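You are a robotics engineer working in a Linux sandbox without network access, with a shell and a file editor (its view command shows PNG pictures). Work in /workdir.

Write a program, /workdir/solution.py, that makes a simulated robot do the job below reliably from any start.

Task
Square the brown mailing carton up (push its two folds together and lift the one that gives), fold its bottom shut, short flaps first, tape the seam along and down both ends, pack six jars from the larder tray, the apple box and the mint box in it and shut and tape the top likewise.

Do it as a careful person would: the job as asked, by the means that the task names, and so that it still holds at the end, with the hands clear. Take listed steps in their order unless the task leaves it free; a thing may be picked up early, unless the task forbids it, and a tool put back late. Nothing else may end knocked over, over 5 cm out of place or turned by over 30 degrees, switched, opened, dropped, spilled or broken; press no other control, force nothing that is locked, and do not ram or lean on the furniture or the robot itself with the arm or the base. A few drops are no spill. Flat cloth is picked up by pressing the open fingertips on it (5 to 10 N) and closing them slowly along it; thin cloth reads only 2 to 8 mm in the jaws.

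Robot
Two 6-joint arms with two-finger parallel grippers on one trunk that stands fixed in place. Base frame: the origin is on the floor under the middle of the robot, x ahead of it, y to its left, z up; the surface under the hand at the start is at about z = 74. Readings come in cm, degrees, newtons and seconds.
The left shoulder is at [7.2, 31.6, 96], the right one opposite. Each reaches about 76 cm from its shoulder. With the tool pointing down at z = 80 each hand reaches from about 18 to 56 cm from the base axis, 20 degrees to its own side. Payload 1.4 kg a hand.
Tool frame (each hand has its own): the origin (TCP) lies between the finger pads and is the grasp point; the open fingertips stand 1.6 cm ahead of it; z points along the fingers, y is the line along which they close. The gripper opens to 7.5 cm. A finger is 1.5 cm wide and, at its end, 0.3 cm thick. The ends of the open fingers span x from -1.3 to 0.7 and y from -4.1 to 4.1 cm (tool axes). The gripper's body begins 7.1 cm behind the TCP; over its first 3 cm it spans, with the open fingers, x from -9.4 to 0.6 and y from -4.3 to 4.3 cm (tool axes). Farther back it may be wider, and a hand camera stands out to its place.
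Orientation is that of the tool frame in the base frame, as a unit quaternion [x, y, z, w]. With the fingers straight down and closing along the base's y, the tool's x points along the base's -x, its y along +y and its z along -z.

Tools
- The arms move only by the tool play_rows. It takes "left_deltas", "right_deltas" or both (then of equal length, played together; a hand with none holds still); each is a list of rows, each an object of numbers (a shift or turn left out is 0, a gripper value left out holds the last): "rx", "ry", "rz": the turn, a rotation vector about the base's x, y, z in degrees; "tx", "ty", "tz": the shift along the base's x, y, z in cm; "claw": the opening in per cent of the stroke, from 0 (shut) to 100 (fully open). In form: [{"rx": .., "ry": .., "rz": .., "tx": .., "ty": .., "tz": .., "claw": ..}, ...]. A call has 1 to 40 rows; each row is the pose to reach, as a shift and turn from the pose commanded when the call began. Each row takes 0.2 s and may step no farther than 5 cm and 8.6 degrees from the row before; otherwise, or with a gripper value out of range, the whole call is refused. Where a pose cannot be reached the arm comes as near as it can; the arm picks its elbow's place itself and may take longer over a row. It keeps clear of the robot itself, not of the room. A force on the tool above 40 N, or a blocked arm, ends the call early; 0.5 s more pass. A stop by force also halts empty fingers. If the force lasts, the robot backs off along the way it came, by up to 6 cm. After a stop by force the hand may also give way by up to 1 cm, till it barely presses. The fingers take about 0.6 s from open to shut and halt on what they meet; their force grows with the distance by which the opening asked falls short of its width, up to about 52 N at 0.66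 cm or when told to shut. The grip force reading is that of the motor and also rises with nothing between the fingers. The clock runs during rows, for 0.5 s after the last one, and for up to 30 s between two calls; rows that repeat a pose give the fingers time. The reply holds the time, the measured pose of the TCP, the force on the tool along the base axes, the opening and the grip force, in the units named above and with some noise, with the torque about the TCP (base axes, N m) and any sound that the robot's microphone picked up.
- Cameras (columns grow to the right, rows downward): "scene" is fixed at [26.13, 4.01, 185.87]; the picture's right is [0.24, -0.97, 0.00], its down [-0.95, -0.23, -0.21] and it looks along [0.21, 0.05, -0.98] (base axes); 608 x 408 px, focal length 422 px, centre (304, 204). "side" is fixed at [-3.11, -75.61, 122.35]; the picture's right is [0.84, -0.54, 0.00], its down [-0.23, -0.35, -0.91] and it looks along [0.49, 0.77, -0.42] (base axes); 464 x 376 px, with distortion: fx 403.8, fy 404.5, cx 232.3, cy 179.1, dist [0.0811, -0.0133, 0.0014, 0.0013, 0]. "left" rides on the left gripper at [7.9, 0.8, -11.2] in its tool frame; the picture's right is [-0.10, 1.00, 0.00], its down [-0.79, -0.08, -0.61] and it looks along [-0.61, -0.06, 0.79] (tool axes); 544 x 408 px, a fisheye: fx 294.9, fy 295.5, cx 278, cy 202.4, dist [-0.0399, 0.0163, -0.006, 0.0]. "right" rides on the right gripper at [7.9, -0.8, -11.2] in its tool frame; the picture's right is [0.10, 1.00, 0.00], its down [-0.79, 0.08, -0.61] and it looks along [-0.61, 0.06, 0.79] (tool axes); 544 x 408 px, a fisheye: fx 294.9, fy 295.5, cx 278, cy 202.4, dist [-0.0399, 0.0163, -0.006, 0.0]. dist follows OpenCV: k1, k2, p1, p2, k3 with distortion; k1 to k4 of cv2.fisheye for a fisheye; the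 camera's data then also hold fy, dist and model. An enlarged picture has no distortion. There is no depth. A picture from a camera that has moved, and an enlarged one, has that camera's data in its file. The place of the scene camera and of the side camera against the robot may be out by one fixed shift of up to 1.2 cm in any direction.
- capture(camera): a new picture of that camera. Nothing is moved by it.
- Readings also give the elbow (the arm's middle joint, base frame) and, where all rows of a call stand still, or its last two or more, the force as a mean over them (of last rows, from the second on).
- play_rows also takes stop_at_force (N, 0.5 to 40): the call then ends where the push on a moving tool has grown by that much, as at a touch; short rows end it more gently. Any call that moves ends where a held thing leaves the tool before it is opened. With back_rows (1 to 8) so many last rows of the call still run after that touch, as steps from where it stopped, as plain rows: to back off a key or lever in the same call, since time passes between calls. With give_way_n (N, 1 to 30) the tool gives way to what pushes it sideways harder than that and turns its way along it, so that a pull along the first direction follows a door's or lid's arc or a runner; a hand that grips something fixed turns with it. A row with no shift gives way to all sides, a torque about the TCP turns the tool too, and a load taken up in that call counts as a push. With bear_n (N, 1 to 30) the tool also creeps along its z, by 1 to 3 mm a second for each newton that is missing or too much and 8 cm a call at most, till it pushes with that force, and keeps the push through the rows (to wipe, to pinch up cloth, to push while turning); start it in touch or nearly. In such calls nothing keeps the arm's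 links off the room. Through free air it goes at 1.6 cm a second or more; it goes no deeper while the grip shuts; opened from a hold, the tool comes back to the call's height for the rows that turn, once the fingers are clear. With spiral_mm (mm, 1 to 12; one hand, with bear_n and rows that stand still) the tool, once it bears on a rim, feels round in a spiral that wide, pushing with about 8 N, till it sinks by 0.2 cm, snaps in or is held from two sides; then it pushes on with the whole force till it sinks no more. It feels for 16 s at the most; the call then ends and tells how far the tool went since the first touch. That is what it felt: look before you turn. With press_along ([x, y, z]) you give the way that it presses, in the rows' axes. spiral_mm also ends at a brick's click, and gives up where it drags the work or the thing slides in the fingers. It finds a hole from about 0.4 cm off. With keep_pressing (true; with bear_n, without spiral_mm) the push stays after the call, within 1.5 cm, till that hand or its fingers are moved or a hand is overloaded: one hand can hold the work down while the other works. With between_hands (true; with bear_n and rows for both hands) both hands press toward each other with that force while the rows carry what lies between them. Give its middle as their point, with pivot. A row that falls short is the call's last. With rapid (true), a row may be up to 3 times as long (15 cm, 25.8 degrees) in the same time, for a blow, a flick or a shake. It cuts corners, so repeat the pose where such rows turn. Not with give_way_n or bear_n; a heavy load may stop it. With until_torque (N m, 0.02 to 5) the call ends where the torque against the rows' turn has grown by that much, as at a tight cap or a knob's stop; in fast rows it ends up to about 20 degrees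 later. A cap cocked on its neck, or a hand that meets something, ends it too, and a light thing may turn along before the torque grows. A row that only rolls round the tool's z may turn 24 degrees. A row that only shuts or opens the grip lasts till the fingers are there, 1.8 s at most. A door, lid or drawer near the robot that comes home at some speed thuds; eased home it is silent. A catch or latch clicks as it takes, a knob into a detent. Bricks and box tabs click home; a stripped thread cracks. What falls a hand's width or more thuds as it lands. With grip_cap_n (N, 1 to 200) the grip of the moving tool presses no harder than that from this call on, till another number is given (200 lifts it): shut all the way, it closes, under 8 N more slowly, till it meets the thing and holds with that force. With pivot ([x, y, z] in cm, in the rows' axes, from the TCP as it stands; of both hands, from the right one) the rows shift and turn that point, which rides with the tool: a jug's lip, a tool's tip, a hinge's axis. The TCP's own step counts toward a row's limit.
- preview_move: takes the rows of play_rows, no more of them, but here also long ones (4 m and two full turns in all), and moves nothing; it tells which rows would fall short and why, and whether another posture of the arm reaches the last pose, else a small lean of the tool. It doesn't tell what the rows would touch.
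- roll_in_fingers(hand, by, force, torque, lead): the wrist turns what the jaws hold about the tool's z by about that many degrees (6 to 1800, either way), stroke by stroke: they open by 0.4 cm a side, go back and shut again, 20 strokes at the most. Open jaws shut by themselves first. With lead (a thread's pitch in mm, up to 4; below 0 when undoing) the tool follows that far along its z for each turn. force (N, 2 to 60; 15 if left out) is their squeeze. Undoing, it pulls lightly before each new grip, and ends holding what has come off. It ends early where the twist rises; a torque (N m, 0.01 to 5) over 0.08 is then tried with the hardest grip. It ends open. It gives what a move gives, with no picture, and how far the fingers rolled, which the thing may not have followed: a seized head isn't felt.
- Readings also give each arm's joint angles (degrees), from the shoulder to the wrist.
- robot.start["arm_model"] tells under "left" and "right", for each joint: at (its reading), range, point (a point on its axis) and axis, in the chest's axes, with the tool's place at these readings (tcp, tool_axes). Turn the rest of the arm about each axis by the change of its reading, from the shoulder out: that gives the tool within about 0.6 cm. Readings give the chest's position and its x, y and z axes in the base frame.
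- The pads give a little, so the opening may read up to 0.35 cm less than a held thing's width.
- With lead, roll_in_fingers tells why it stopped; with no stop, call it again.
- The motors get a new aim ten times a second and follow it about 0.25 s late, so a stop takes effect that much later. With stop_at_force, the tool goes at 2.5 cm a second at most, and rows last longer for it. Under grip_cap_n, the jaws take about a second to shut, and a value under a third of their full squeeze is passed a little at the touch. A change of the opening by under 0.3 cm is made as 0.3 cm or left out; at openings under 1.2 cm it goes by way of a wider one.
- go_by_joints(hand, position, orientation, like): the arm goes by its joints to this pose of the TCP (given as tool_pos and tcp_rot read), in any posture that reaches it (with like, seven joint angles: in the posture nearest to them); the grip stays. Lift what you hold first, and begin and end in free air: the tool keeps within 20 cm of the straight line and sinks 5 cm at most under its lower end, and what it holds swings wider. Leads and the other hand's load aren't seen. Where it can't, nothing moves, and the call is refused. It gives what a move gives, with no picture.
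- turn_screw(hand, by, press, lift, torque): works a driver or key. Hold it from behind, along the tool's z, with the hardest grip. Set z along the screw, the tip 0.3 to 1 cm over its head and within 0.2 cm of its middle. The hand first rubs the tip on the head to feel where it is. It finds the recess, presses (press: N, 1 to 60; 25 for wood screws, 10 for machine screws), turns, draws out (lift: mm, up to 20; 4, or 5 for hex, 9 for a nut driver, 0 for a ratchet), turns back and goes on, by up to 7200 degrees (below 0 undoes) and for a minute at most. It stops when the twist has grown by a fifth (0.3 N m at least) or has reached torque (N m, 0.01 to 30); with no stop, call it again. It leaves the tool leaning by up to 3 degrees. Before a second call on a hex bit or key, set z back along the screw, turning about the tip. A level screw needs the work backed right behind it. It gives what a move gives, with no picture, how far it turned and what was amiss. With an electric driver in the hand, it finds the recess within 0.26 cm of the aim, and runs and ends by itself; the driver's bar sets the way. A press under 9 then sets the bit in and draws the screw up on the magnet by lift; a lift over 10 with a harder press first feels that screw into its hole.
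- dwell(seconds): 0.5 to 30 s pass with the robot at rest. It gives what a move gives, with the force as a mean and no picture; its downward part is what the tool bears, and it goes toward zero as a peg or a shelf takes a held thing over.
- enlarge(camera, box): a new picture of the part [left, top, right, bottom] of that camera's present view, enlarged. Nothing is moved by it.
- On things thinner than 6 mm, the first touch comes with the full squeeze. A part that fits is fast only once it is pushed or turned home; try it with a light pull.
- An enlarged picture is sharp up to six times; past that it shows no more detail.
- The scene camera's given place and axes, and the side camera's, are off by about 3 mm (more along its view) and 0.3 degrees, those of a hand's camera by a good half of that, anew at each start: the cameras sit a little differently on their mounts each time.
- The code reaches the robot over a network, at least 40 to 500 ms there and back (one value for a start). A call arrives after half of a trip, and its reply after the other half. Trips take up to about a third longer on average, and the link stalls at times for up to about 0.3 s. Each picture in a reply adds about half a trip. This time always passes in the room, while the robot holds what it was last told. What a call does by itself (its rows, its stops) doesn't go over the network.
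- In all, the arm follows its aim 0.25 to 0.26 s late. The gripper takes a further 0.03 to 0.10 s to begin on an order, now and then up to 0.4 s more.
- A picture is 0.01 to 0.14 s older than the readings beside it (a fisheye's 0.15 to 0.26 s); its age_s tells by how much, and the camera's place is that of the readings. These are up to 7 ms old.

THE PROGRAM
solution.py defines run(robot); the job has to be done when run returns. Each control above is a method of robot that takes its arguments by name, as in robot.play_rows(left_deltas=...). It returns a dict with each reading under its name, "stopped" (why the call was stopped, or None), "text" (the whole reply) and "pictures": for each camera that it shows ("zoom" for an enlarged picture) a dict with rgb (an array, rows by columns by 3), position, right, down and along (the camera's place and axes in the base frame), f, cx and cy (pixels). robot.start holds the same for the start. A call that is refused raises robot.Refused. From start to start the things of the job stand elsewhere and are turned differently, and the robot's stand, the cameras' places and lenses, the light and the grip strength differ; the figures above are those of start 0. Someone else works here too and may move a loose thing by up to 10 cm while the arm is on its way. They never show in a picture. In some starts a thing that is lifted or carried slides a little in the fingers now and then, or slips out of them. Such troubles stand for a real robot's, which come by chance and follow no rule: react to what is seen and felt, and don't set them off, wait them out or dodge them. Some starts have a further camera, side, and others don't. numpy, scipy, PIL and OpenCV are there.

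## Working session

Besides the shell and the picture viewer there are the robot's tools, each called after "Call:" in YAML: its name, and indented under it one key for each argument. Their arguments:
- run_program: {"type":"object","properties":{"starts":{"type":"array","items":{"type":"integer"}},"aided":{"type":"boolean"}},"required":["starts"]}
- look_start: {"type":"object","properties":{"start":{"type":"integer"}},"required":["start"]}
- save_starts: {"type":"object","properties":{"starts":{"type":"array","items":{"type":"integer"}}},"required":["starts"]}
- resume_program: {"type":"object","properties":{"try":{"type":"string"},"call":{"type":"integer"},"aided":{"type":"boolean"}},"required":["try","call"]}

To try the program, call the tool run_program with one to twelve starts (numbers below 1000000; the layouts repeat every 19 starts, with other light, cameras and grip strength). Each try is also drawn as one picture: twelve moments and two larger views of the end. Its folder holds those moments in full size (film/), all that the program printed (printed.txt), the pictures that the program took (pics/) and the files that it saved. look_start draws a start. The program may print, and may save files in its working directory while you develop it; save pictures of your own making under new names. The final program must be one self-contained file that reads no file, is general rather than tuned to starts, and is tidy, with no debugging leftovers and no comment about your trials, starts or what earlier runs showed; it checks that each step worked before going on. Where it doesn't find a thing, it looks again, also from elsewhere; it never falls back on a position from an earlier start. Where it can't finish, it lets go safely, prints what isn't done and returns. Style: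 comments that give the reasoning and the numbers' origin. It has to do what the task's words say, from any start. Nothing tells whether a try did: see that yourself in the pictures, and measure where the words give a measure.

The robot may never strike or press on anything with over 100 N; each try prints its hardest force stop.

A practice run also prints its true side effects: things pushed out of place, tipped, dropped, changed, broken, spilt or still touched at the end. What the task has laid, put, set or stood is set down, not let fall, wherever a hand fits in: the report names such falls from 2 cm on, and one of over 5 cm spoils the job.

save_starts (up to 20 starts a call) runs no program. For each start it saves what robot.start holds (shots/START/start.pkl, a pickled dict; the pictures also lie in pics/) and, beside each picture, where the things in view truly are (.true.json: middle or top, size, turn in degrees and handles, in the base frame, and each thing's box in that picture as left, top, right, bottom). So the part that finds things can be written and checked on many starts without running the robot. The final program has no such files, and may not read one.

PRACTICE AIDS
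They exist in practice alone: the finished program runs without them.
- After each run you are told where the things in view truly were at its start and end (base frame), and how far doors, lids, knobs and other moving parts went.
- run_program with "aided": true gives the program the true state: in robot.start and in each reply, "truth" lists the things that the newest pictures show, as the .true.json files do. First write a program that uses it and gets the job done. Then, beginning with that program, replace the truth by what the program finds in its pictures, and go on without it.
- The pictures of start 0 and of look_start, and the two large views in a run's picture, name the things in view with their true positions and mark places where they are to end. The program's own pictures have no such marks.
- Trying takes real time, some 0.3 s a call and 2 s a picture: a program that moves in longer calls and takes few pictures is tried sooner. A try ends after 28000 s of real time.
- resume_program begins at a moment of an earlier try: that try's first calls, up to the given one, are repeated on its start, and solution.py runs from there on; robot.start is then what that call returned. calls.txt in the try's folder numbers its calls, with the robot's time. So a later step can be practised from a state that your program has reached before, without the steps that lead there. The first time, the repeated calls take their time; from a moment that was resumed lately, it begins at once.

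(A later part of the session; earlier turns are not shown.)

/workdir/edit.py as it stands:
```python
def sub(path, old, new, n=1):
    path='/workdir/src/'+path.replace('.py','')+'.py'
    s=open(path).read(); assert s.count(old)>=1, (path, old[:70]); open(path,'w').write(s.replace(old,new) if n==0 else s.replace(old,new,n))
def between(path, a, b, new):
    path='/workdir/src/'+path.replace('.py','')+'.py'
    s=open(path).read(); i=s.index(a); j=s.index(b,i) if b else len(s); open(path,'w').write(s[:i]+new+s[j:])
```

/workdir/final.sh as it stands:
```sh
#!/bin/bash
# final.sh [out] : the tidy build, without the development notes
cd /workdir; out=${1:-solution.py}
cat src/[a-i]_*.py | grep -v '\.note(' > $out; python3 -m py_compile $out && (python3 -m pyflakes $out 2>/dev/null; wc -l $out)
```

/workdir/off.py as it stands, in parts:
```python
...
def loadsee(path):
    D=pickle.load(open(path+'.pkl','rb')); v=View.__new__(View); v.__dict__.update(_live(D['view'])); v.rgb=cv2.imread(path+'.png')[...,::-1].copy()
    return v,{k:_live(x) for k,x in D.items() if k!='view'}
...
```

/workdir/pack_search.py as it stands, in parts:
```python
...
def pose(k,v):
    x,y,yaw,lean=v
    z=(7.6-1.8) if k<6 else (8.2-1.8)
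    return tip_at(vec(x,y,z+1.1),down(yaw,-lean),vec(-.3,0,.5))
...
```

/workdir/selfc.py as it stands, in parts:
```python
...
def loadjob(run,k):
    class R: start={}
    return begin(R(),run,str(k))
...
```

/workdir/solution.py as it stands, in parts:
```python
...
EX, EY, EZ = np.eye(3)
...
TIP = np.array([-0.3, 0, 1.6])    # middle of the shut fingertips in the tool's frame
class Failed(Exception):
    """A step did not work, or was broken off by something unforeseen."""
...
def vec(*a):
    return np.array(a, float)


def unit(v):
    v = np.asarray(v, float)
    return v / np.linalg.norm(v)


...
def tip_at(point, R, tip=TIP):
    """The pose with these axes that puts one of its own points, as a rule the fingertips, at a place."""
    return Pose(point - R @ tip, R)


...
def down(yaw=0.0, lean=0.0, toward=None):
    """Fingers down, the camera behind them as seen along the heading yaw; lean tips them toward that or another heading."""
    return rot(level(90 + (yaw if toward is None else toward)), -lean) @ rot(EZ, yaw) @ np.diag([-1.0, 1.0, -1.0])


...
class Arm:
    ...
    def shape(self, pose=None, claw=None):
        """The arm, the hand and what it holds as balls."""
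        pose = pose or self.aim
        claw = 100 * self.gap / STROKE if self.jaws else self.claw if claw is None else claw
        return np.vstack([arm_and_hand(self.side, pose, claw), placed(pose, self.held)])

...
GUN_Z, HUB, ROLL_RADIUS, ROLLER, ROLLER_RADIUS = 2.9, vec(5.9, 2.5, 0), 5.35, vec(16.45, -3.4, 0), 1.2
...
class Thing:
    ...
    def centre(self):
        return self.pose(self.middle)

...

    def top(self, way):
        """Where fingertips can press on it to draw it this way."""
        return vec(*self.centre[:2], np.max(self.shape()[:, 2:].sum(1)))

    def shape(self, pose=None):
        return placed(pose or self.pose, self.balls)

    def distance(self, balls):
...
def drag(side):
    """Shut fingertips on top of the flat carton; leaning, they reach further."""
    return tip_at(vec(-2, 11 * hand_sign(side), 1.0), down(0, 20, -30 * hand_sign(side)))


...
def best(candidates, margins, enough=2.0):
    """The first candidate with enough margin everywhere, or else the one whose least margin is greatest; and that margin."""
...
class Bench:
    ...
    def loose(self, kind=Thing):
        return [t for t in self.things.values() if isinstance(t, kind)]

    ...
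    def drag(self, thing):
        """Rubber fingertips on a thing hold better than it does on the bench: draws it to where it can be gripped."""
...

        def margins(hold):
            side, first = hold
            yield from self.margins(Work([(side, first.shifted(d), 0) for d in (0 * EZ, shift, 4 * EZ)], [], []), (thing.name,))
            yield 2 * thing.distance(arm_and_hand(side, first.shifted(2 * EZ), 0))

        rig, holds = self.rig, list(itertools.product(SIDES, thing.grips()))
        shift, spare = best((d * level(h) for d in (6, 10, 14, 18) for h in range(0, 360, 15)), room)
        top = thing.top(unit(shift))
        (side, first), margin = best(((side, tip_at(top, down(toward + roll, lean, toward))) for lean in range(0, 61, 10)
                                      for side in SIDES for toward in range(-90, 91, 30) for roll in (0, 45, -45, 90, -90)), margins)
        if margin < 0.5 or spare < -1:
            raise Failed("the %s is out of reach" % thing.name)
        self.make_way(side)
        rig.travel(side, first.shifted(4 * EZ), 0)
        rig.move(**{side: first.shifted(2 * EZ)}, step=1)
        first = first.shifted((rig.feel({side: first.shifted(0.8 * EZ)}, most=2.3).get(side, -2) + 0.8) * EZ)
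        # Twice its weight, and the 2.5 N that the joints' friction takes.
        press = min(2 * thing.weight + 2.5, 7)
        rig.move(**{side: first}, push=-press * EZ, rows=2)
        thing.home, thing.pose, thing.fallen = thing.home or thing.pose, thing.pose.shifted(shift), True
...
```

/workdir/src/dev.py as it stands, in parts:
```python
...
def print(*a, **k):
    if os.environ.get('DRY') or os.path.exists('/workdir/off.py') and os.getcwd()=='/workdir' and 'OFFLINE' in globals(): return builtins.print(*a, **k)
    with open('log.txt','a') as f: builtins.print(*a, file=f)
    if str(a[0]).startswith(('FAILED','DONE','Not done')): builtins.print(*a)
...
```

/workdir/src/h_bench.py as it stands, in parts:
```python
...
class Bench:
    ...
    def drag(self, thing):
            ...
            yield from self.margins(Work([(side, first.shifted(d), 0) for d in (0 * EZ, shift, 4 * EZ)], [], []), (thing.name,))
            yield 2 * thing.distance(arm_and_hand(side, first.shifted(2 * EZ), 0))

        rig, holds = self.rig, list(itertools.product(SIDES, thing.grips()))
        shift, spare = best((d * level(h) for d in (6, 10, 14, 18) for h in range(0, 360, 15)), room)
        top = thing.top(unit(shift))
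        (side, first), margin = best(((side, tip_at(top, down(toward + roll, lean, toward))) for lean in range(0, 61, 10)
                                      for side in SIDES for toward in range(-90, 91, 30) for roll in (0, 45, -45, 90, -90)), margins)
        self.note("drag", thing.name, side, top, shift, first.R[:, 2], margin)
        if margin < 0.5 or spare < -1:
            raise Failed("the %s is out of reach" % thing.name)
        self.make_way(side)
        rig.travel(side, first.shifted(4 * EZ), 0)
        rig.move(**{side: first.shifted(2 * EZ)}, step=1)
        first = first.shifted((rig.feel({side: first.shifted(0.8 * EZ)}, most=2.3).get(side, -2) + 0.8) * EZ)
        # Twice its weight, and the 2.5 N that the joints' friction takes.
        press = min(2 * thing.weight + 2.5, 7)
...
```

```bash
cd /workdir && cat > /tmp/e3.py <<'E'
import sys; sys.path.insert(0,'/workdir')
from edit import *
sub('e_world','''    def top(self, way):
        """Where fingertips can press on it to draw it this way."""
        return vec(*self.centre[:2], np.max(self.shape()[:, 2:].sum(1)))
''','''    def tops(self, way):
        """Where fingertips can press on it to draw it this way, the best place first."""
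        return [vec(*self.centre[:2], np.max(self.shape()[:, 2:].sum(1)))]
''')
sub('e_world','''    def top(self, way):
        """Fingertips slide off the very top of a standing roll, so they go up to 35 degrees behind it."""
        axis = self.pose.R[:, 2]
        if abs(axis[2]) < 0.3:
            return self.pose(HUB) + ROLL_RADIUS * unit(np.cross(axis, np.cross(EZ - 0.7 * way, axis)))
        return self.pose(HUB) + (GUN_Z * abs(axis[2]) + ROLL_RADIUS * np.linalg.norm(axis[:2])) * EZ
''','''    def tops(self, way):
        """Fingertips slide off the very top of a standing roll, so they go up to 35 degrees behind it."""
        axis = self.pose.R[:, 2]
        if abs(axis[2]) < 0.3:
            return [self.pose(HUB) + ROLL_RADIUS * unit(np.cross(axis, np.cross(EZ - 0.7 * way, axis)))]
        middle = self.pose(HUB) + (GUN_Z * abs(axis[2]) + ROLL_RADIUS * np.linalg.norm(axis[:2])) * EZ
        return [middle, middle + 3.3 * way - 0.4 * EZ]
''')
sub('h_bench','''        top = thing.top(unit(shift))
        (side, first), margin = best(((side, tip_at(top, down(toward + roll, lean, toward))) for lean in range(0, 61, 10)
                                      for side in SIDES for toward in range(-90, 91, 30) for roll in (0, 45, -45, 90, -90)), margins)
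''','''        (side, first), margin = best(((side, tip_at(top, down(toward + roll, lean, toward)))
                                      for top in thing.tops(unit(shift)) for lean in range(0, 61, 10) for side in SIDES
                                      for toward in range(-90, 91, 30) for roll in (0, 45, -45, 90, -90)), margins)
''')
sub('h_bench','thing.name, side, top, shift','thing.name, side, first(TIP), shift')
E
python3 /tmp/e3.py; cat > t10.py <<'E'
exec(open('selfc.py').read().split("if __name__")[0])
for run,k in (('109_start304',273),('108_start321',188)):
    job=loadjob(run,5); v,D=loadsee(f'runs/{run}/find{k:03d}')
    job.things.update(D['things']); g=job.things['tape gun']
    for t in job.loose(): t.missed=[]
    def stop(*a,**k): raise Failed('would move')
    job.make_way=stop
    try: job.drag(g)
    except Failed as e: print(run,e)
E
time python3 t10.py; ./final.sh; cp solution.py final_2025.py; awk 'length>140' solution.py | wc -l
```

```text
[149] 0s drag tape gun left [ 68.42 -10.12  79.4 ] [-12.73  12.73   0.  ] [ 0.75 -0.43 -0.5 ] -0.79
109_start304 the tape gun is out of reach
[149] 0s drag tape gun right [69.57 -5.2  79.4 ] [-15.59  -9.     0.  ] [ 0.43  0.75 -0.5 ] 2.46
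108_start321 would move
2817 solution.py
4
real	0m4.674s
user	0m4.476s
sys	0m0.149s
```

Call:
run_program:
  starts: [288,289,290,291,292,293,294,295,296,297,298,299]

```text
start 288: the program ran to its end; ended at 1089 s after 501 calls; force stops 0; side effects: none; picture: runs/110_start288/film.png
truly, at the start (base frame, cm): brown mailing carton middle [42.4, 1.3, 74.2], turned -78.0 degrees; jar middle [57.4, 30.7, 77.7], turned -90.0 degrees; brown mailing carton inside top [38.3, 0.4, 81.8], turned -78.0 degrees; jar middle [49.5, 22.3, 77.7], turned -99.0 degrees; jar middle [41.6, 22.3, 77.7], turned -90.0 degrees; jar middle [41.6, 30.7, 77.7], turned -99.0 degrees; jar middle [57.4, 22.3, 77.7], turned -81.0 degrees; jar middle [49.5, 30.7, 77.7], turned -81.0 degrees; apple box middle [48.5, -47.3, 77.6], turned -69.0 degrees; mint box middle [56.0, -47.6, 77.6], turned -59.0 degrees; brown mailing carton back bottom flap middle [37.0, -15.2, 75.1], turned to 0.0 degrees (shut 90.0, open 0.0); brown mailing carton right bottom flap middle [38.0, -18.5, 74.4], turned to -0.0 degrees (shut 90.0, open 0.0); brown mailing carton front bottom flap middle [34.0, -0.5, 74.2], turned to 0.0 degrees (shut 90.0, open 0.0); brown mailing carton back wall middle [45.4, -13.4, 75.1], turned to 178.0 degrees (shut 90.0, open 0.0); brown mailing carton left bottom flap middle [33.6, 3.1, 74.8], turned to 0.0 degrees (shut 90.0, open 0.0); brown mailing carton right wall middle [46.1, -16.9, 74.4], turned to 2.0 degrees (shut 90.0, open 0.0)
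truly, at the end (base frame, cm): brown mailing carton middle [45.7, 6.1, 79.0], turned -40.0 degrees; jar middle [34.5, -0.6, 78.0], turned -31.0 degrees; brown mailing carton inside top [40.8, 0.2, 74.8], turned -40.0 degrees; jar middle [34.4, 4.5, 78.0], turned -150.0 degrees; jar middle [40.3, 6.2, 78.0], turned -110.0 degrees; jar middle [40.3, 0.4, 77.6], turned -115.0 degrees; jar middle [44.9, 2.3, 77.8], turned 151.0 degrees; jar middle [38.8, -4.5, 77.8], turned -158.0 degrees; apple box middle [48.5, -2.8, 78.3], turned -36.0 degrees; mint box middle [44.0, -7.6, 78.3], turned -91.0 degrees; red tape gun middle [51.5, -31.6, 76.9], turned 14.0 degrees; larder tray middle [49.5, 26.5, 74.7], turned -90.0 degrees; brown mailing carton left wall middle [32.4, 7.2, 79.0], turned to 87.6 degrees (shut 90.0, open 0.0); brown mailing carton left top flap middle [35.5, 4.9, 83.4], turned to 90.0 degrees (shut 90.0, open 0.0); brown mailing carton back wall middle [36.3, -6.0, 79.0], turned to 92.4 degrees (shut 90.0, open 0.0); brown mailing carton back top flap middle [38.7, -3.1, 83.8], turned to 90.3 degrees (shut 90.0, open 0.0)
truly, parts that move: brown mailing carton back bottom flap turns from 90 (shut) to 0 (open) degrees: 0 at the start, -12.2 to 90.3 on the way, 90 at the end; brown mailing carton right bottom flap turns from 90 (shut) to 0 (open) degrees: -0 at the start, -0 to 108.5 on the way, 89.7 at the end; brown mailing carton front bottom flap turns from 90 (shut) to 0 (open) degrees: 0 at the start, 0 to 90.3 on the way, 90 at the end; brown mailing carton back wall turns from 90 (shut) to 0 (open) degrees: 178 at the start, 45 to 178 on the way, 92.4 at the end; brown mailing carton left bottom flap turns from 90 (shut) to 0 (open) degrees: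 0 at the start, 0 to 103.5 on the way, 89.7 at the end; brown mailing carton right wall turns from 90 (shut) to 0 (open) degrees: 2 at the start, 2 to 135 on the way, 87.6 at the end; brown mailing carton right top flap turns from 90 (shut) to 0 (open) degrees: -0 at the start, -0 to 100.9 on the way, 90 at the end; brown mailing carton back top flap turns from 90 (shut) to 0 (open) degrees: 0 at the start, -1.4 to 90.3 on the way, 90.3 at the end
Done: the carton is packed and taped.

start 289: the program ran to its end; ended at 1316 s after 548 calls; force stops 0; side effects: none; picture: runs/110_start289/film.png
truly, at the start (base frame, cm): brown mailing carton middle [46.8, -1.4, 74.2], turned -110.0 degrees; jar middle [54.5, 17.3, 77.7], turned -99.0 degrees; brown mailing carton inside top [42.8, 0.0, 81.8], turned -110.0 degrees; jar middle [54.5, 25.7, 77.7], turned -81.0 degrees; jar middle [62.4, 17.3, 77.7], turned -81.0 degrees; jar middle [62.4, 25.7, 77.7], turned -90.0 degrees; jar middle [46.6, 25.7, 77.7], turned -99.0 degrees; jar middle [46.6, 17.3, 77.7], turned -90.0 degrees; apple box middle [48.8, -52.2, 77.6], turned -100.0 degrees; mint box middle [63.3, -55.7, 77.6], turned -74.0 degrees; brown mailing carton back bottom flap middle [33.6, -12.6, 75.1], turned to 0.0 degrees (shut 90.0, open 0.0); brown mailing carton right bottom flap middle [32.7, -16.0, 74.4], turned to -0.0 degrees (shut 90.0, open 0.0); brown mailing carton back wall middle [41.7, -15.5, 75.1], turned to 178.0 degrees (shut 90.0, open 0.0); brown mailing carton right wall middle [40.5, -18.9, 74.4], turned to 2.0 degrees (shut 90.0, open 0.0); brown mailing carton front bottom flap middle [38.7, 1.5, 74.2], turned to 0.0 degrees (shut 90.0, open 0.0);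 brown mailing carton back top flap middle [49.8, -18.5, 75.1], turned to 0.0 degrees (shut 90.0, open 0.0)
truly, at the end (base frame, cm): brown mailing carton middle [46.6, 2.7, 79.0], turned -45.0 degrees; jar middle [34.7, -3.3, 78.0], turned -35.0 degrees; brown mailing carton inside top [41.2, -2.7, 74.8], turned -45.0 degrees; jar middle [35.1, 2.6, 78.0], turned -154.0 degrees; jar middle [41.4, 3.1, 78.0], turned -80.0 degrees; jar middle [41.1, -2.4, 77.6], turned 147.0 degrees; jar middle [46.0, -0.8, 77.9], turned 115.0 degrees; jar middle [39.1, -7.0, 77.8], turned -37.0 degrees; apple box middle [48.6, -6.2, 78.3], turned -43.0 degrees; mint box middle [43.7, -10.5, 78.3], turned -97.0 degrees; red tape gun middle [55.5, -35.6, 76.9], turned -8.0 degrees; brown mailing carton back wall middle [36.0, -8.4, 79.0], turned to 92.0 degrees (shut 90.0, open 0.0); brown mailing carton back top flap middle [38.8, -5.7, 83.8], turned to 90.3 degrees (shut 90.0, open 0.0); brown mailing carton right top flap middle [46.4, -8.2, 83.4], turned to 90.0 degrees (shut 90.0, open 0.0); brown mailing carton left wall middle [33.4, 5.1, 79.0], turned to 88.0 degrees (shut 90.0, open 0.0); larder tray middle [54.5, 21.5, 74.7], turned -90.0 degrees
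truly, parts that move: brown mailing carton back bottom flap turns from 90 (shut) to 0 (open) degrees: 0 at the start, -10.5 to 90.3 on the way, 90 at the end; brown mailing carton right bottom flap turns from 90 (shut) to 0 (open) degrees: -0 at the start, -0 to 107.5 on the way, 89.7 at the end; brown mailing carton back wall turns from 90 (shut) to 0 (open) degrees: 178 at the start, 45 to 178 on the way, 92 at the end; brown mailing carton right wall turns from 90 (shut) to 0 (open) degrees: 2 at the start, 2 to 135 on the way, 88 at the end; brown mailing carton front bottom flap turns from 90 (shut) to 0 (open) degrees: 0 at the start, -0.6 to 90.3 on the way, 90 at the end; brown mailing carton back top flap turns from 90 (shut) to 0 (open) degrees: 0 at the start, -1.5 to 90.3 on the way, 90.3 at the end; brown mailing carton right top flap turns from 90 (shut) to 0 (open) degrees: -0 at the start, -0 to 100.8 on the way, 90 at the end; brown mailing carton front top flap turns from 90 (shut) to 0 (open) degrees: 0 at the start, -10.5 to 90.3 on the way, 90.3 at the end
Done: the carton is packed and taped.

start 290: the program ran to its end; ended at 1088 s after 559 calls; force stops 0; side effects: none; picture: runs/110_start290/film.png
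truly, at the start (base frame, cm): jar middle [62.4, 45.7, 77.7], turned -90.0 degrees; brown mailing carton inside top [45.4, 19.0, 81.8], turned -90.0 degrees; jar middle [54.5, 45.7, 77.7], turned -81.0 degrees; jar middle [46.6, 45.7, 77.7], turned -99.0 degrees; jar middle [54.5, 37.3, 77.7], turned -99.0 degrees; jar middle [46.6, 37.3, 77.7], turned -90.0 degrees; jar middle [62.4, 37.3, 77.7], turned -81.0 degrees; apple box middle [47.6, -33.5, 77.6], turned -109.0 degrees; mint box middle [61.1, -35.3, 77.6], turned -93.0 degrees; brown mailing carton back bottom flap middle [40.9, 4.0, 75.1], turned to 0.0 degrees (shut 90.0, open 0.0); brown mailing carton right bottom flap middle [41.3, 0.5, 74.4], turned to -0.0 degrees (shut 90.0, open 0.0); brown mailing carton back wall middle [49.6, 4.0, 75.1], turned to 178.0 degrees (shut 90.0, open 0.0); brown mailing carton right wall middle [49.6, 0.5, 74.4], turned to 2.0 degrees (shut 90.0, open 0.0); brown mailing carton front bottom flap middle [41.0, 19.0, 74.2], turned to 0.0 degrees (shut 90.0, open 0.0); brown mailing carton left bottom flap middle [41.4, 22.5, 74.8], turned to 0.0 degrees (shut 90.0, open 0.0); brown mailing carton right top flap middle [57.8, 0.5, 74.4], turned to -0.0 degrees (shut 90.0, open 0.0)
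truly, at the end (base frame, cm): brown mailing carton middle [46.4, 4.4, 79.0], turned -44.0 degrees; jar middle [34.9, -1.5, 78.0], turned -35.0 degrees; brown mailing carton inside top [41.1, -1.1, 74.8], turned -44.0 degrees; jar middle [34.8, 3.8, 78.0], turned -152.0 degrees; jar middle [41.4, 4.8, 78.0], turned -97.0 degrees; jar middle [41.0, -0.9, 77.6], turned -29.0 degrees; jar middle [45.7, 0.8, 77.9], turned 146.0 degrees; jar middle [39.0, -5.5, 77.8], turned -40.0 degrees; apple box middle [48.6, -4.6, 78.3], turned -41.0 degrees; mint box middle [43.7, -9.0, 78.3], turned -95.0 degrees; larder tray middle [54.5, 41.5, 74.7], turned -90.0 degrees; brown mailing carton back wall middle [36.2, -7.0, 79.0], turned to 92.3 degrees (shut 90.0, open 0.0); brown mailing carton left wall middle [33.3, 6.5, 79.0], turned to 87.7 degrees (shut 90.0, open 0.0); brown mailing carton back top flap middle [38.8, -4.2, 83.8], turned to 90.3 degrees (shut 90.0, open 0.0); brown mailing carton left top flap middle [36.1, 4.0, 83.4], turned to 90.0 degrees (shut 90.0, open 0.0); brown mailing carton right top flap middle [46.5, -6.5, 83.4], turned to 90.0 degrees (shut 90.0, open 0.0)
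truly, parts that move: brown mailing carton back bottom flap turns from 90 (shut) to 0 (open) degrees: 0 at the start, -11.6 to 90.3 on the way, 90 at the end; brown mailing carton right bottom flap turns from 90 (shut) to 0 (open) degrees: -0 at the start, -0 to 109.9 on the way, 89.7 at the end; brown mailing carton back wall turns from 90 (shut) to 0 (open) degrees: 178 at the start, 45 to 178 on the way, 92.3 at the end; brown mailing carton right wall turns from 90 (shut) to 0 (open) degrees: 2 at the start, 2 to 135 on the way, 87.7 at the end; brown mailing carton front bottom flap turns from 90 (shut) to 0 (open) degrees: 0 at the start, -0.2 to 90.3 on the way, 90 at the end; brown mailing carton left bottom flap turns from 90 (shut) to 0 (open) degrees: 0 at the start, 0 to 107.7 on the way, 89.7 at the end; brown mailing carton right top flap turns from 90 (shut) to 0 (open) degrees: -0 at the start, -0 to 100.8 on the way, 90 at the end; brown mailing carton left wall turns from 90 (shut) to 0 (open) degrees: 2 at the start, 2 to 100.3 on the way, 87.7 at the end
Done: the carton is packed and taped.

start 291: the program ran to its end; ended at 1081 s after 469 calls; force stops 0; side effects: none; picture: runs/110_start291/film.png
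truly, at the start (base frame, cm): brown mailing carton middle [42.8, -9.6, 74.2], turned -96.0 degrees; jar middle [49.5, 25.7, 77.7], turned -81.0 degrees; brown mailing carton inside top [38.6, -9.1, 81.9], turned -96.0 degrees; jar middle [49.5, 17.3, 77.7], turned -99.0 degrees; jar middle [57.4, 17.3, 77.7], turned -81.0 degrees; jar middle [41.6, 17.3, 77.7], turned -90.0 degrees; jar middle [41.6, 25.7, 77.7], turned -99.0 degrees; jar middle [57.4, 25.7, 77.7], turned -90.0 degrees; apple box middle [43.9, -52.3, 77.6], turned -83.0 degrees; mint box middle [55.2, -54.7, 77.6], turned -69.0 degrees; brown mailing carton back bottom flap middle [32.6, -23.5, 75.1], turned to 0.0 degrees (shut 90.0, open 0.0); brown mailing carton front bottom flap middle [34.2, -8.6, 74.2], turned to 0.0 degrees (shut 90.0, open 0.0); brown mailing carton left bottom flap middle [35.0, -5.2, 74.9], turned to 0.0 degrees (shut 90.0, open 0.0); brown mailing carton right bottom flap middle [32.6, -27.1, 74.4], turned to -0.0 degrees (shut 90.0, open 0.0); brown mailing carton back wall middle [41.1, -24.5, 75.1], turned to 178.0 degrees (shut 90.0, open 0.0); brown mailing carton left wall middle [43.2, -6.1, 74.9], turned to 2.0 degrees (shut 90.0, open 0.0)
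truly, at the end (base frame, cm): brown mailing carton middle [44.5, 1.1, 79.0], turned -51.0 degrees; jar middle [32.1, -3.1, 78.0], turned -42.0 degrees; brown mailing carton inside top [38.5, -3.7, 74.8], turned -51.0 degrees; jar middle [33.1, 2.3, 78.0], turned -161.0 degrees; jar middle [39.2, 2.2, 78.0], turned 90.0 degrees; jar middle [37.9, -3.1, 77.6], turned -126.0 degrees; jar middle [42.9, -2.4, 77.8], turned -111.0 degrees; jar middle [35.6, -7.5, 77.8], turned -37.0 degrees; apple box middle [45.4, -8.1, 78.3], turned 132.0 degrees; mint box middle [39.9, -11.9, 78.3], turned -102.0 degrees; brown mailing carton right top flap middle [43.1, -9.5, 83.4], turned to 90.0 degrees (shut 90.0, open 0.0); brown mailing carton back wall middle [32.5, -8.6, 79.0], turned to 90.2 degrees (shut 90.0, open 0.0); red tape gun middle [56.7, -34.5, 76.9], turned -3.0 degrees; larder tray middle [49.5, 21.5, 74.7], turned -90.0 degrees; brown mailing carton back top flap middle [35.5, -6.2, 83.8], turned to 90.3 degrees (shut 90.0, open 0.0); brown mailing carton right wall middle [45.5, -12.5, 79.0], turned to 89.8 degrees (shut 90.0, open 0.0)
truly, parts that move: brown mailing carton back bottom flap turns from 90 (shut) to 0 (open) degrees: 0 at the start, -11.3 to 90.3 on the way, 90 at the end; brown mailing carton front bottom flap turns from 90 (shut) to 0 (open) degrees: 0 at the start, 0 to 90.3 on the way, 90 at the end; brown mailing carton left bottom flap turns from 90 (shut) to 0 (open) degrees: 0 at the start, 0 to 100.6 on the way, 89.7 at the end; brown mailing carton right bottom flap turns from 90 (shut) to 0 (open) degrees: -0 at the start, -0 to 107.5 on the way, 89.7 at the end; brown mailing carton back wall turns from 90 (shut) to 0 (open) degrees: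 178 at the start, 45 to 178 on the way, 90.2 at the end; brown mailing carton left wall turns from 90 (shut) to 0 (open) degrees: 2 at the start, 2 to 103.7 on the way, 89.8 at the end; brown mailing carton right wall turns from 90 (shut) to 0 (open) degrees: 2 at the start, 2 to 135 on the way, 89.8 at the end; brown mailing carton right top flap turns from 90 (shut) to 0 (open) degrees: -0 at the start, -0 to 101.2 on the way, 90 at the end
Done: the carton is packed and taped.

start 292: the program ran to its end; ended at 1054 s after 527 calls; force stops 0; side effects: none; picture: runs/110_start292/film.png
truly, at the start (base frame, cm): brown mailing carton middle [39.5, 2.5, 74.2], turned -101.0 degrees; jar middle [44.5, 22.3, 77.7], turned -99.0 degrees; brown mailing carton inside top [35.4, 3.3, 81.8], turned -101.0 degrees; jar middle [52.4, 22.3, 77.7], turned -81.0 degrees; jar middle [36.6, 22.3, 77.7], turned -90.0 degrees; jar middle [44.5, 30.7, 77.7], turned -81.0 degrees; jar middle [52.4, 30.7, 77.7], turned -90.0 degrees; jar middle [36.6, 30.7, 77.7], turned -99.0 degrees; apple box middle [39.7, -48.3, 77.6], turned -72.0 degrees; mint box middle [51.7, -48.5, 77.6], turned -102.0 degrees; brown mailing carton back bottom flap middle [28.2, -10.6, 75.1], turned to 0.0 degrees (shut 90.0, open 0.0); brown mailing carton back wall middle [36.7, -12.2, 75.1], turned to 178.0 degrees (shut 90.0, open 0.0); brown mailing carton back top flap middle [45.2, -13.9, 75.1], turned to 0.0 degrees (shut 90.0, open 0.0); brown mailing carton front bottom flap middle [31.0, 4.1, 74.2], turned to 0.0 degrees (shut 90.0, open 0.0); brown mailing carton left bottom flap middle [32.1, 7.5, 74.8], turned to 0.0 degrees (shut 90.0, open 0.0); brown mailing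 carton left wall middle [40.2, 5.9, 74.8], turned to 2.0 degrees (shut 90.0, open 0.0)
truly, at the end (base frame, cm): brown mailing carton middle [46.5, 1.6, 79.0], turned -53.0 degrees; jar middle [34.2, -2.0, 78.0], turned -42.0 degrees; brown mailing carton inside top [40.4, -3.0, 74.8], turned -53.0 degrees; jar middle [35.1, 3.1, 78.0], turned -162.0 degrees; jar middle [41.3, 2.9, 78.0], turned 165.0 degrees; jar middle [40.1, -2.6, 77.6], turned -131.0 degrees; jar middle [45.2, -1.6, 77.8], turned 157.0 degrees; jar middle [37.5, -6.8, 77.8], turned -84.0 degrees; apple box middle [46.7, -7.6, 78.3], turned 131.0 degrees; mint box middle [41.3, -11.2, 78.3], turned -104.0 degrees; red tape gun middle [46.2, -34.2, 76.9], turned -6.0 degrees; larder tray middle [44.5, 26.5, 74.7], turned -90.0 degrees; brown mailing carton back wall middle [34.5, -7.9, 79.0], turned to 91.3 degrees (shut 90.0, open 0.0); brown mailing carton right top flap middle [44.9, -9.1, 83.4], turned to 90.0 degrees (shut 90.0, open 0.0); brown mailing carton back top flap middle [37.5, -5.6, 83.8], turned to 90.3 degrees (shut 90.0, open 0.0); brown mailing carton right wall middle [47.3, -12.1, 79.0], turned to 88.7 degrees (shut 90.0, open 0.0)
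truly, parts that move: brown mailing carton back bottom flap turns from 90 (shut) to 0 (open) degrees: 0 at the start, -11.5 to 90.3 on the way, 90 at the end; brown mailing carton back wall turns from 90 (shut) to 0 (open) degrees: 178 at the start, 45 to 178 on the way, 91.3 at the end; brown mailing carton back top flap turns from 90 (shut) to 0 (open) degrees: 0 at the start, -1.5 to 90.3 on the way, 90.3 at the end; brown mailing carton front bottom flap turns from 90 (shut) to 0 (open) degrees: 0 at the start, -1.4 to 90.3 on the way, 90.1 at the end; brown mailing carton left bottom flap turns from 90 (shut) to 0 (open) degrees: 0 at the start, 0 to 103.4 on the way, 89.7 at the end; brown mailing carton left wall turns from 90 (shut) to 0 (open) degrees: 2 at the start, 2 to 105.5 on the way, 88.7 at the end; brown mailing carton right top flap turns from 90 (shut) to 0 (open) degrees: -0 at the start, -0 to 100.5 on the way, 90 at the end; brown mailing carton right wall turns from 90 (shut) to 0 (open) degrees: 2 at the start, 2 to 135 on the way, 88.7 at the end
Done: the carton is packed and taped.

start 293: the program ran to its end; ended at 932 s after 441 calls; force stops 0; side effects: none; picture: runs/110_start293/film.png
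truly, at the start (base frame, cm): brown mailing carton middle [35.2, 3.1, 74.2], turned -93.0 degrees; jar middle [31.6, 30.7, 77.7], turned -99.0 degrees; brown mailing carton inside top [31.0, 3.3, 81.8], turned -93.0 degrees; jar middle [39.5, 22.3, 77.7], turned -99.0 degrees; jar middle [47.4, 30.7, 77.7], turned -90.0 degrees; jar middle [31.6, 22.3, 77.7], turned -90.0 degrees; jar middle [39.5, 30.7, 77.7], turned -81.0 degrees; jar middle [47.4, 22.3, 77.7], turned -81.0 degrees; apple box middle [36.4, -50.4, 77.6], turned -95.0 degrees; mint box middle [47.8, -47.3, 77.6], turned -88.0 degrees; larder tray middle [39.5, 26.5, 74.7], turned -90.0 degrees; brown mailing carton back bottom flap middle [25.7, -11.4, 75.1], turned to 0.0 degrees (shut 90.0, open 0.0); brown mailing carton back wall middle [34.3, -11.9, 75.1], turned to 178.0 degrees (shut 90.0, open 0.0); brown mailing carton front bottom flap middle [26.5, 3.6, 74.2], turned to 0.0 degrees (shut 90.0, open 0.0); brown mailing carton right bottom flap middle [25.8, -14.9, 74.4], turned to -0.0 degrees (shut 90.0, open 0.0); brown mailing carton left bottom flap middle [27.1, 7.1, 74.8], turned to 0.0 degrees (shut 90.0, open 0.0)
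truly, at the end (base frame, cm): brown mailing carton middle [47.3, 3.6, 79.0], turned -48.0 degrees; jar middle [35.7, -1.6, 78.0], turned -37.0 degrees; brown mailing carton inside top [41.6, -1.5, 74.8], turned -48.0 degrees; jar middle [35.6, 3.6, 78.0], turned -158.0 degrees; jar middle [42.5, 4.2, 78.0], turned 171.0 degrees; jar middle [41.6, -1.5, 77.6], turned -125.0 degrees; jar middle [46.4, -0.1, 77.9], turned 141.0 degrees; jar middle [39.5, -6.1, 77.8], turned -46.0 degrees; apple box middle [48.8, -5.6, 78.3], turned -45.0 degrees; mint box middle [43.7, -9.8, 78.3], turned -99.0 degrees; red tape gun middle [40.4, -29.4, 76.9], turned -3.0 degrees; larder tray middle [39.5, 26.5, 74.7], turned -90.0 degrees; brown mailing carton back wall middle [36.3, -7.1, 79.0], turned to 92.6 degrees (shut 90.0, open 0.0); brown mailing carton back top flap middle [39.1, -4.5, 83.8], turned to 90.3 degrees (shut 90.0, open 0.0); brown mailing carton right top flap middle [46.6, -7.3, 83.4], turned to 90.0 degrees (shut 90.0, open 0.0); brown mailing carton left wall middle [34.3, 6.6, 79.0], turned to 87.4 degrees (shut 90.0, open 0.0)
truly, parts that move: brown mailing carton back bottom flap turns from 90 (shut) to 0 (open) degrees: 0 at the start, -12.1 to 90.4 on the way, 90 at the end; brown mailing carton back wall turns from 90 (shut) to 0 (open) degrees: 178 at the start, 45 to 178 on the way, 92.6 at the end; brown mailing carton front bottom flap turns from 90 (shut) to 0 (open) degrees: 0 at the start, -1.4 to 90.3 on the way, 90 at the end; brown mailing carton right bottom flap turns from 90 (shut) to 0 (open) degrees: -0 at the start, -0 to 111.4 on the way, 89.7 at the end; brown mailing carton left bottom flap turns from 90 (shut) to 0 (open) degrees: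 0 at the start, 0 to 108.7 on the way, 89.7 at the end; brown mailing carton back top flap turns from 90 (shut) to 0 (open) degrees: 0 at the start, -1.4 to 90.3 on the way, 90.3 at the end; brown mailing carton right top flap turns from 90 (shut) to 0 (open) degrees: -0 at the start, -0 to 101.2 on the way, 90 at the end; brown mailing carton right wall turns from 90 (shut) to 0 (open) degrees: 2 at the start, 2 to 135 on the way, 87.4 at the end
Done: the carton is packed and taped.

start 294: the program ran to its end; ended at 1116 s after 494 calls; force stops 0; side effects: none; picture: runs/110_start294/film.png
truly, at the start (base frame, cm): jar middle [59.5, 35.7, 77.7], turned -81.0 degrees; brown mailing carton inside top [48.2, 9.7, 81.8], turned -113.0 degrees; jar middle [67.4, 27.3, 77.7], turned -81.0 degrees; jar middle [67.4, 35.7, 77.7], turned -90.0 degrees; jar middle [51.6, 27.3, 77.7], turned -90.0 degrees; jar middle [51.6, 35.7, 77.7], turned -99.0 degrees; jar middle [59.5, 27.3, 77.7], turned -99.0 degrees; apple box middle [52.4, -44.8, 77.6], turned -84.0 degrees; mint box middle [67.8, -44.9, 77.6], turned -117.0 degrees; brown mailing carton right bottom flap middle [37.3, -5.8, 74.4], turned to -0.0 degrees (shut 90.0, open 0.0); brown mailing carton back bottom flap middle [38.3, -2.4, 75.1], turned to 0.0 degrees (shut 90.0, open 0.0); brown mailing carton right wall middle [44.9, -9.0, 74.4], turned to 2.0 degrees (shut 90.0, open 0.0); brown mailing carton back wall middle [46.3, -5.8, 75.1], turned to 178.0 degrees (shut 90.0, open 0.0); brown mailing carton front bottom flap middle [44.1, 11.4, 74.2], turned to 0.0 degrees (shut 90.0, open 0.0); brown mailing carton right top flap middle [52.5, -12.2, 74.4], turned to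 -0.0 degrees (shut 90.0, open 0.0); brown mailing carton back top flap middle [54.2, -9.1, 75.1], turned to 0.0 degrees (shut 90.0, open 0.0)
truly, at the end (base frame, cm): brown mailing carton middle [48.0, 7.8, 79.0], turned -36.0 degrees; jar middle [37.4, 0.9, 78.0], turned -55.0 degrees; brown mailing carton inside top [43.5, 1.6, 74.8], turned -36.0 degrees; jar middle [36.4, 5.8, 78.0], turned -100.0 degrees; jar middle [42.6, 7.6, 78.0], turned -59.0 degrees; jar middle [42.7, 2.0, 77.6], turned -108.0 degrees; jar middle [47.3, 4.1, 77.8], turned 153.0 degrees; jar middle [42.2, -3.0, 77.8], turned -36.0 degrees; apple box middle [51.2, -1.4, 78.3], turned -33.0 degrees; mint box middle [46.9, -6.0, 78.3], turned -86.0 degrees; brown mailing carton left wall middle [34.6, 8.0, 79.0], turned to 88.1 degrees (shut 90.0, open 0.0); brown mailing carton left top flap middle [37.8, 5.9, 83.4], turned to 90.0 degrees (shut 90.0, open 0.0); larder tray middle [59.5, 31.5, 74.7], turned -90.0 degrees; brown mailing carton front top flap middle [45.8, 4.7, 83.8], turned to 90.3 degrees (shut 90.0, open 0.0); brown mailing carton back wall middle [39.4, -4.9, 79.0], turned to 91.9 degrees (shut 90.0, open 0.0); brown mailing carton left bottom flap middle [37.8, 5.9, 74.5], turned to 89.7 degrees (shut 90.0, open 0.0)
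truly, parts that move: brown mailing carton right bottom flap turns from 90 (shut) to 0 (open) degrees: -0 at the start, -0 to 112.2 on the way, 89.7 at the end; brown mailing carton back bottom flap turns from 90 (shut) to 0 (open) degrees: 0 at the start, -11.3 to 90.3 on the way, 90 at the end; brown mailing carton right wall turns from 90 (shut) to 0 (open) degrees: 2 at the start, 2 to 135 on the way, 88.1 at the end; brown mailing carton back wall turns from 90 (shut) to 0 (open) degrees: 178 at the start, 45 to 178 on the way, 91.9 at the end; brown mailing carton front bottom flap turns from 90 (shut) to 0 (open) degrees: 0 at the start, -1.4 to 90.3 on the way, 90 at the end; brown mailing carton right top flap turns from 90 (shut) to 0 (open) degrees: -0 at the start, -0 to 100.7 on the way, 90 at the end; brown mailing carton back top flap turns from 90 (shut) to 0 (open) degrees: 0 at the start, -2.9 to 90.3 on the way, 90.3 at the end; brown mailing carton left bottom flap turns from 90 (shut) to 0 (open) degrees: 0 at the start, 0 to 103.9 on the way, 89.7 at the end
Done: the carton is packed and taped.

start 295: the program ran to its end; ended at 1415 s after 715 calls; force stops 1, the hardest at 40 N; side effects: none; picture: runs/110_start295/film.png
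truly, at the start (base frame, cm): brown mailing carton middle [37.1, 5.1, 74.2], turned -98.0 degrees; jar middle [36.6, 27.3, 77.7], turned -90.0 degrees; brown mailing carton inside top [32.9, 5.7, 81.8], turned -98.0 degrees; jar middle [52.4, 35.7, 77.7], turned -90.0 degrees; jar middle [36.6, 35.7, 77.7], turned -99.0 degrees; jar middle [52.4, 27.3, 77.7], turned -81.0 degrees; jar middle [44.5, 35.7, 77.7], turned -81.0 degrees; jar middle [44.5, 27.3, 77.7], turned -99.0 degrees; apple box middle [38.1, -44.0, 77.6], turned -94.0 degrees; mint box middle [54.6, -44.8, 77.6], turned -81.0 degrees; brown mailing carton back bottom flap middle [26.4, -8.5, 75.1], turned to 0.0 degrees (shut 90.0, open 0.0); brown mailing carton back wall middle [34.9, -9.7, 75.1], turned to 178.0 degrees (shut 90.0, open 0.0); brown mailing carton front bottom flap middle [28.5, 6.4, 74.2], turned to 0.0 degrees (shut 90.0, open 0.0); brown mailing carton left bottom flap middle [29.4, 9.8, 74.8], turned to 0.0 degrees (shut 90.0, open 0.0); larder tray middle [44.5, 31.5, 74.7], turned -90.0 degrees; brown mailing carton left wall middle [37.6, 8.6, 74.8], turned to 2.0 degrees (shut 90.0, open 0.0)
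truly, at the end (base frame, cm): brown mailing carton middle [46.3, 4.0, 79.0], turned -41.0 degrees; jar middle [35.0, -2.3, 78.0], turned -42.0 degrees; brown mailing carton inside top [41.2, -1.8, 74.8], turned -41.0 degrees; jar middle [34.9, 3.1, 78.0], turned -142.0 degrees; jar middle [40.9, 4.3, 78.0], turned 175.0 degrees; jar middle [40.7, -1.2, 77.6], turned -114.0 degrees; jar middle [45.5, 0.6, 77.8], turned -161.0 degrees; jar middle [39.5, -6.1, 77.6], turned 30.0 degrees; apple box middle [48.7, -4.8, 78.3], turned -37.0 degrees; mint box middle [44.0, -9.6, 78.3], turned -91.0 degrees; larder tray middle [44.5, 31.5, 74.7], turned -90.0 degrees; red tape gun middle [47.9, -27.3, 76.9], turned -11.0 degrees; brown mailing carton back wall middle [36.6, -8.0, 79.0], turned to 92.4 degrees (shut 90.0, open 0.0); brown mailing carton back top flap middle [39.1, -5.1, 83.8], turned to 90.3 degrees (shut 90.0, open 0.0); brown mailing carton left wall middle [33.0, 5.4, 79.0], turned to 87.6 degrees (shut 90.0, open 0.0); brown mailing carton right top flap middle [46.9, -7.0, 83.4], turned to 90.0 degrees (shut 90.0, open 0.0)
truly, parts that move: brown mailing carton back bottom flap turns from 90 (shut) to 0 (open) degrees: 0 at the start, -11.3 to 90.3 on the way, 90 at the end; brown mailing carton back wall turns from 90 (shut) to 0 (open) degrees: 178 at the start, 45 to 178 on the way, 92.4 at the end; brown mailing carton front bottom flap turns from 90 (shut) to 0 (open) degrees: 0 at the start, -1.5 to 90.3 on the way, 90.1 at the end; brown mailing carton left bottom flap turns from 90 (shut) to 0 (open) degrees: 0 at the start, 0 to 101.6 on the way, 89.7 at the end; brown mailing carton left wall turns from 90 (shut) to 0 (open) degrees: 2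 at the start, 2 to 102.2 on the way, 87.6 at the end; brown mailing carton back top flap turns from 90 (shut) to 0 (open) degrees: 0 at the start, -1.5 to 90.3 on the way, 90.3 at the end; brown mailing carton right top flap turns from 90 (shut) to 0 (open) degrees: -0 at the start, -0 to 100.4 on the way, 90 at the end; brown mailing carton right wall turns from 90 (shut) to 0 (open) degrees: 2 at the start, 2 to 135 on the way, 87.6 at the end
Done: the carton is packed and taped.

start 296: the program ran to its end; ended at 1026 s after 507 calls; force stops 0; side effects: none; picture: runs/110_start296/film.png
truly, at the start (base frame, cm): brown mailing carton middle [38.7, 4.3, 74.2], turned -87.0 degrees; jar middle [52.4, 22.3, 77.7], turned -81.0 degrees; brown mailing carton inside top [34.5, 4.1, 81.8], turned -87.0 degrees; jar middle [36.6, 22.3, 77.7], turned -90.0 degrees; jar middle [52.4, 30.7, 77.7], turned -90.0 degrees; jar middle [44.5, 30.7, 77.7], turned -81.0 degrees; jar middle [36.6, 30.7, 77.7], turned -99.0 degrees; jar middle [44.5, 22.3, 77.7], turned -99.0 degrees; apple box middle [40.7, -49.7, 77.6], turned -75.0 degrees; mint box middle [50.8, -50.4, 77.6], turned -96.0 degrees; brown mailing carton back bottom flap middle [30.8, -11.1, 75.1], turned to 0.0 degrees (shut 90.0, open 0.0); brown mailing carton right bottom flap middle [31.4, -14.6, 74.4], turned to -0.0 degrees (shut 90.0, open 0.0); brown mailing carton back wall middle [39.5, -10.7, 75.1], turned to 178.0 degrees (shut 90.0, open 0.0); brown mailing carton front bottom flap middle [30.0, 3.8, 74.2], turned to 0.0 degrees (shut 90.0, open 0.0); brown mailing carton right wall middle [39.6, -14.2, 74.4], turned to 2.0 degrees (shut 90.0, open 0.0); brown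 mailing carton left bottom flap middle [30.3, 7.4, 74.8], turned to 0.0 degrees (shut 90.0, open 0.0)
truly, at the end (base frame, cm): brown mailing carton middle [45.0, 4.6, 79.0], turned -42.0 degrees; jar middle [33.7, -1.7, 78.0], turned -32.0 degrees; brown mailing carton inside top [39.9, -1.1, 74.8], turned -42.0 degrees; jar middle [33.8, 4.0, 78.0], turned -153.0 degrees; jar middle [39.7, 4.9, 78.0], turned -138.0 degrees; jar middle [39.5, -0.8, 77.6], turned -134.0 degrees; jar middle [44.2, 1.0, 77.8], turned 73.0 degrees; jar middle [37.9, -5.6, 77.8], turned 39.0 degrees; apple box middle [47.8, -4.3, 78.3], turned 141.0 degrees; mint box middle [43.0, -8.7, 78.3], turned -92.0 degrees; red tape gun middle [47.0, -33.7, 76.9], turned -7.0 degrees; larder tray middle [44.5, 26.5, 74.7], turned -90.0 degrees; brown mailing carton back wall middle [35.2, -7.3, 79.0], turned to 92.6 degrees (shut 90.0, open 0.0); brown mailing carton left wall middle [31.8, 6.1, 79.0], turned to 87.4 degrees (shut 90.0, open 0.0); brown mailing carton left top flap middle [34.7, 3.7, 83.4], turned to 90.0 degrees (shut 90.0, open 0.0); brown mailing carton back top flap middle [37.8, -4.4, 83.8], turned to 90.3 degrees (shut 90.0, open 0.0)
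truly, parts that move: brown mailing carton back bottom flap turns from 90 (shut) to 0 (open) degrees: 0 at the start, -11 to 90.3 on the way, 90 at the end; brown mailing carton right bottom flap turns from 90 (shut) to 0 (open) degrees: -0 at the start, -0 to 105.9 on the way, 89.7 at the end; brown mailing carton back wall turns from 90 (shut) to 0 (open) degrees: 178 at the start, 45 to 178 on the way, 92.6 at the end; brown mailing carton front bottom flap turns from 90 (shut) to 0 (open) degrees: 0 at the start, -0.1 to 90.3 on the way, 90 at the end; brown mailing carton right wall turns from 90 (shut) to 0 (open) degrees: 2 at the start, 2 to 135 on the way, 87.4 at the end; brown mailing carton left bottom flap turns from 90 (shut) to 0 (open) degrees: 0 at the start, 0 to 100.3 on the way, 89.7 at the end; brown mailing carton right top flap turns from 90 (shut) to 0 (open) degrees: -0 at the start, -0 to 100.6 on the way, 90 at the end; brown mailing carton back top flap turns from 90 (shut) to 0 (open) degrees: 0 at the start, -1.2 to 90.3 on the way, 90.3 at the end
Done: the carton is packed and taped.

start 297: the program ran to its end; ended at 890 s after 441 calls; force stops 0; side effects: none; picture: runs/110_start297/film.png
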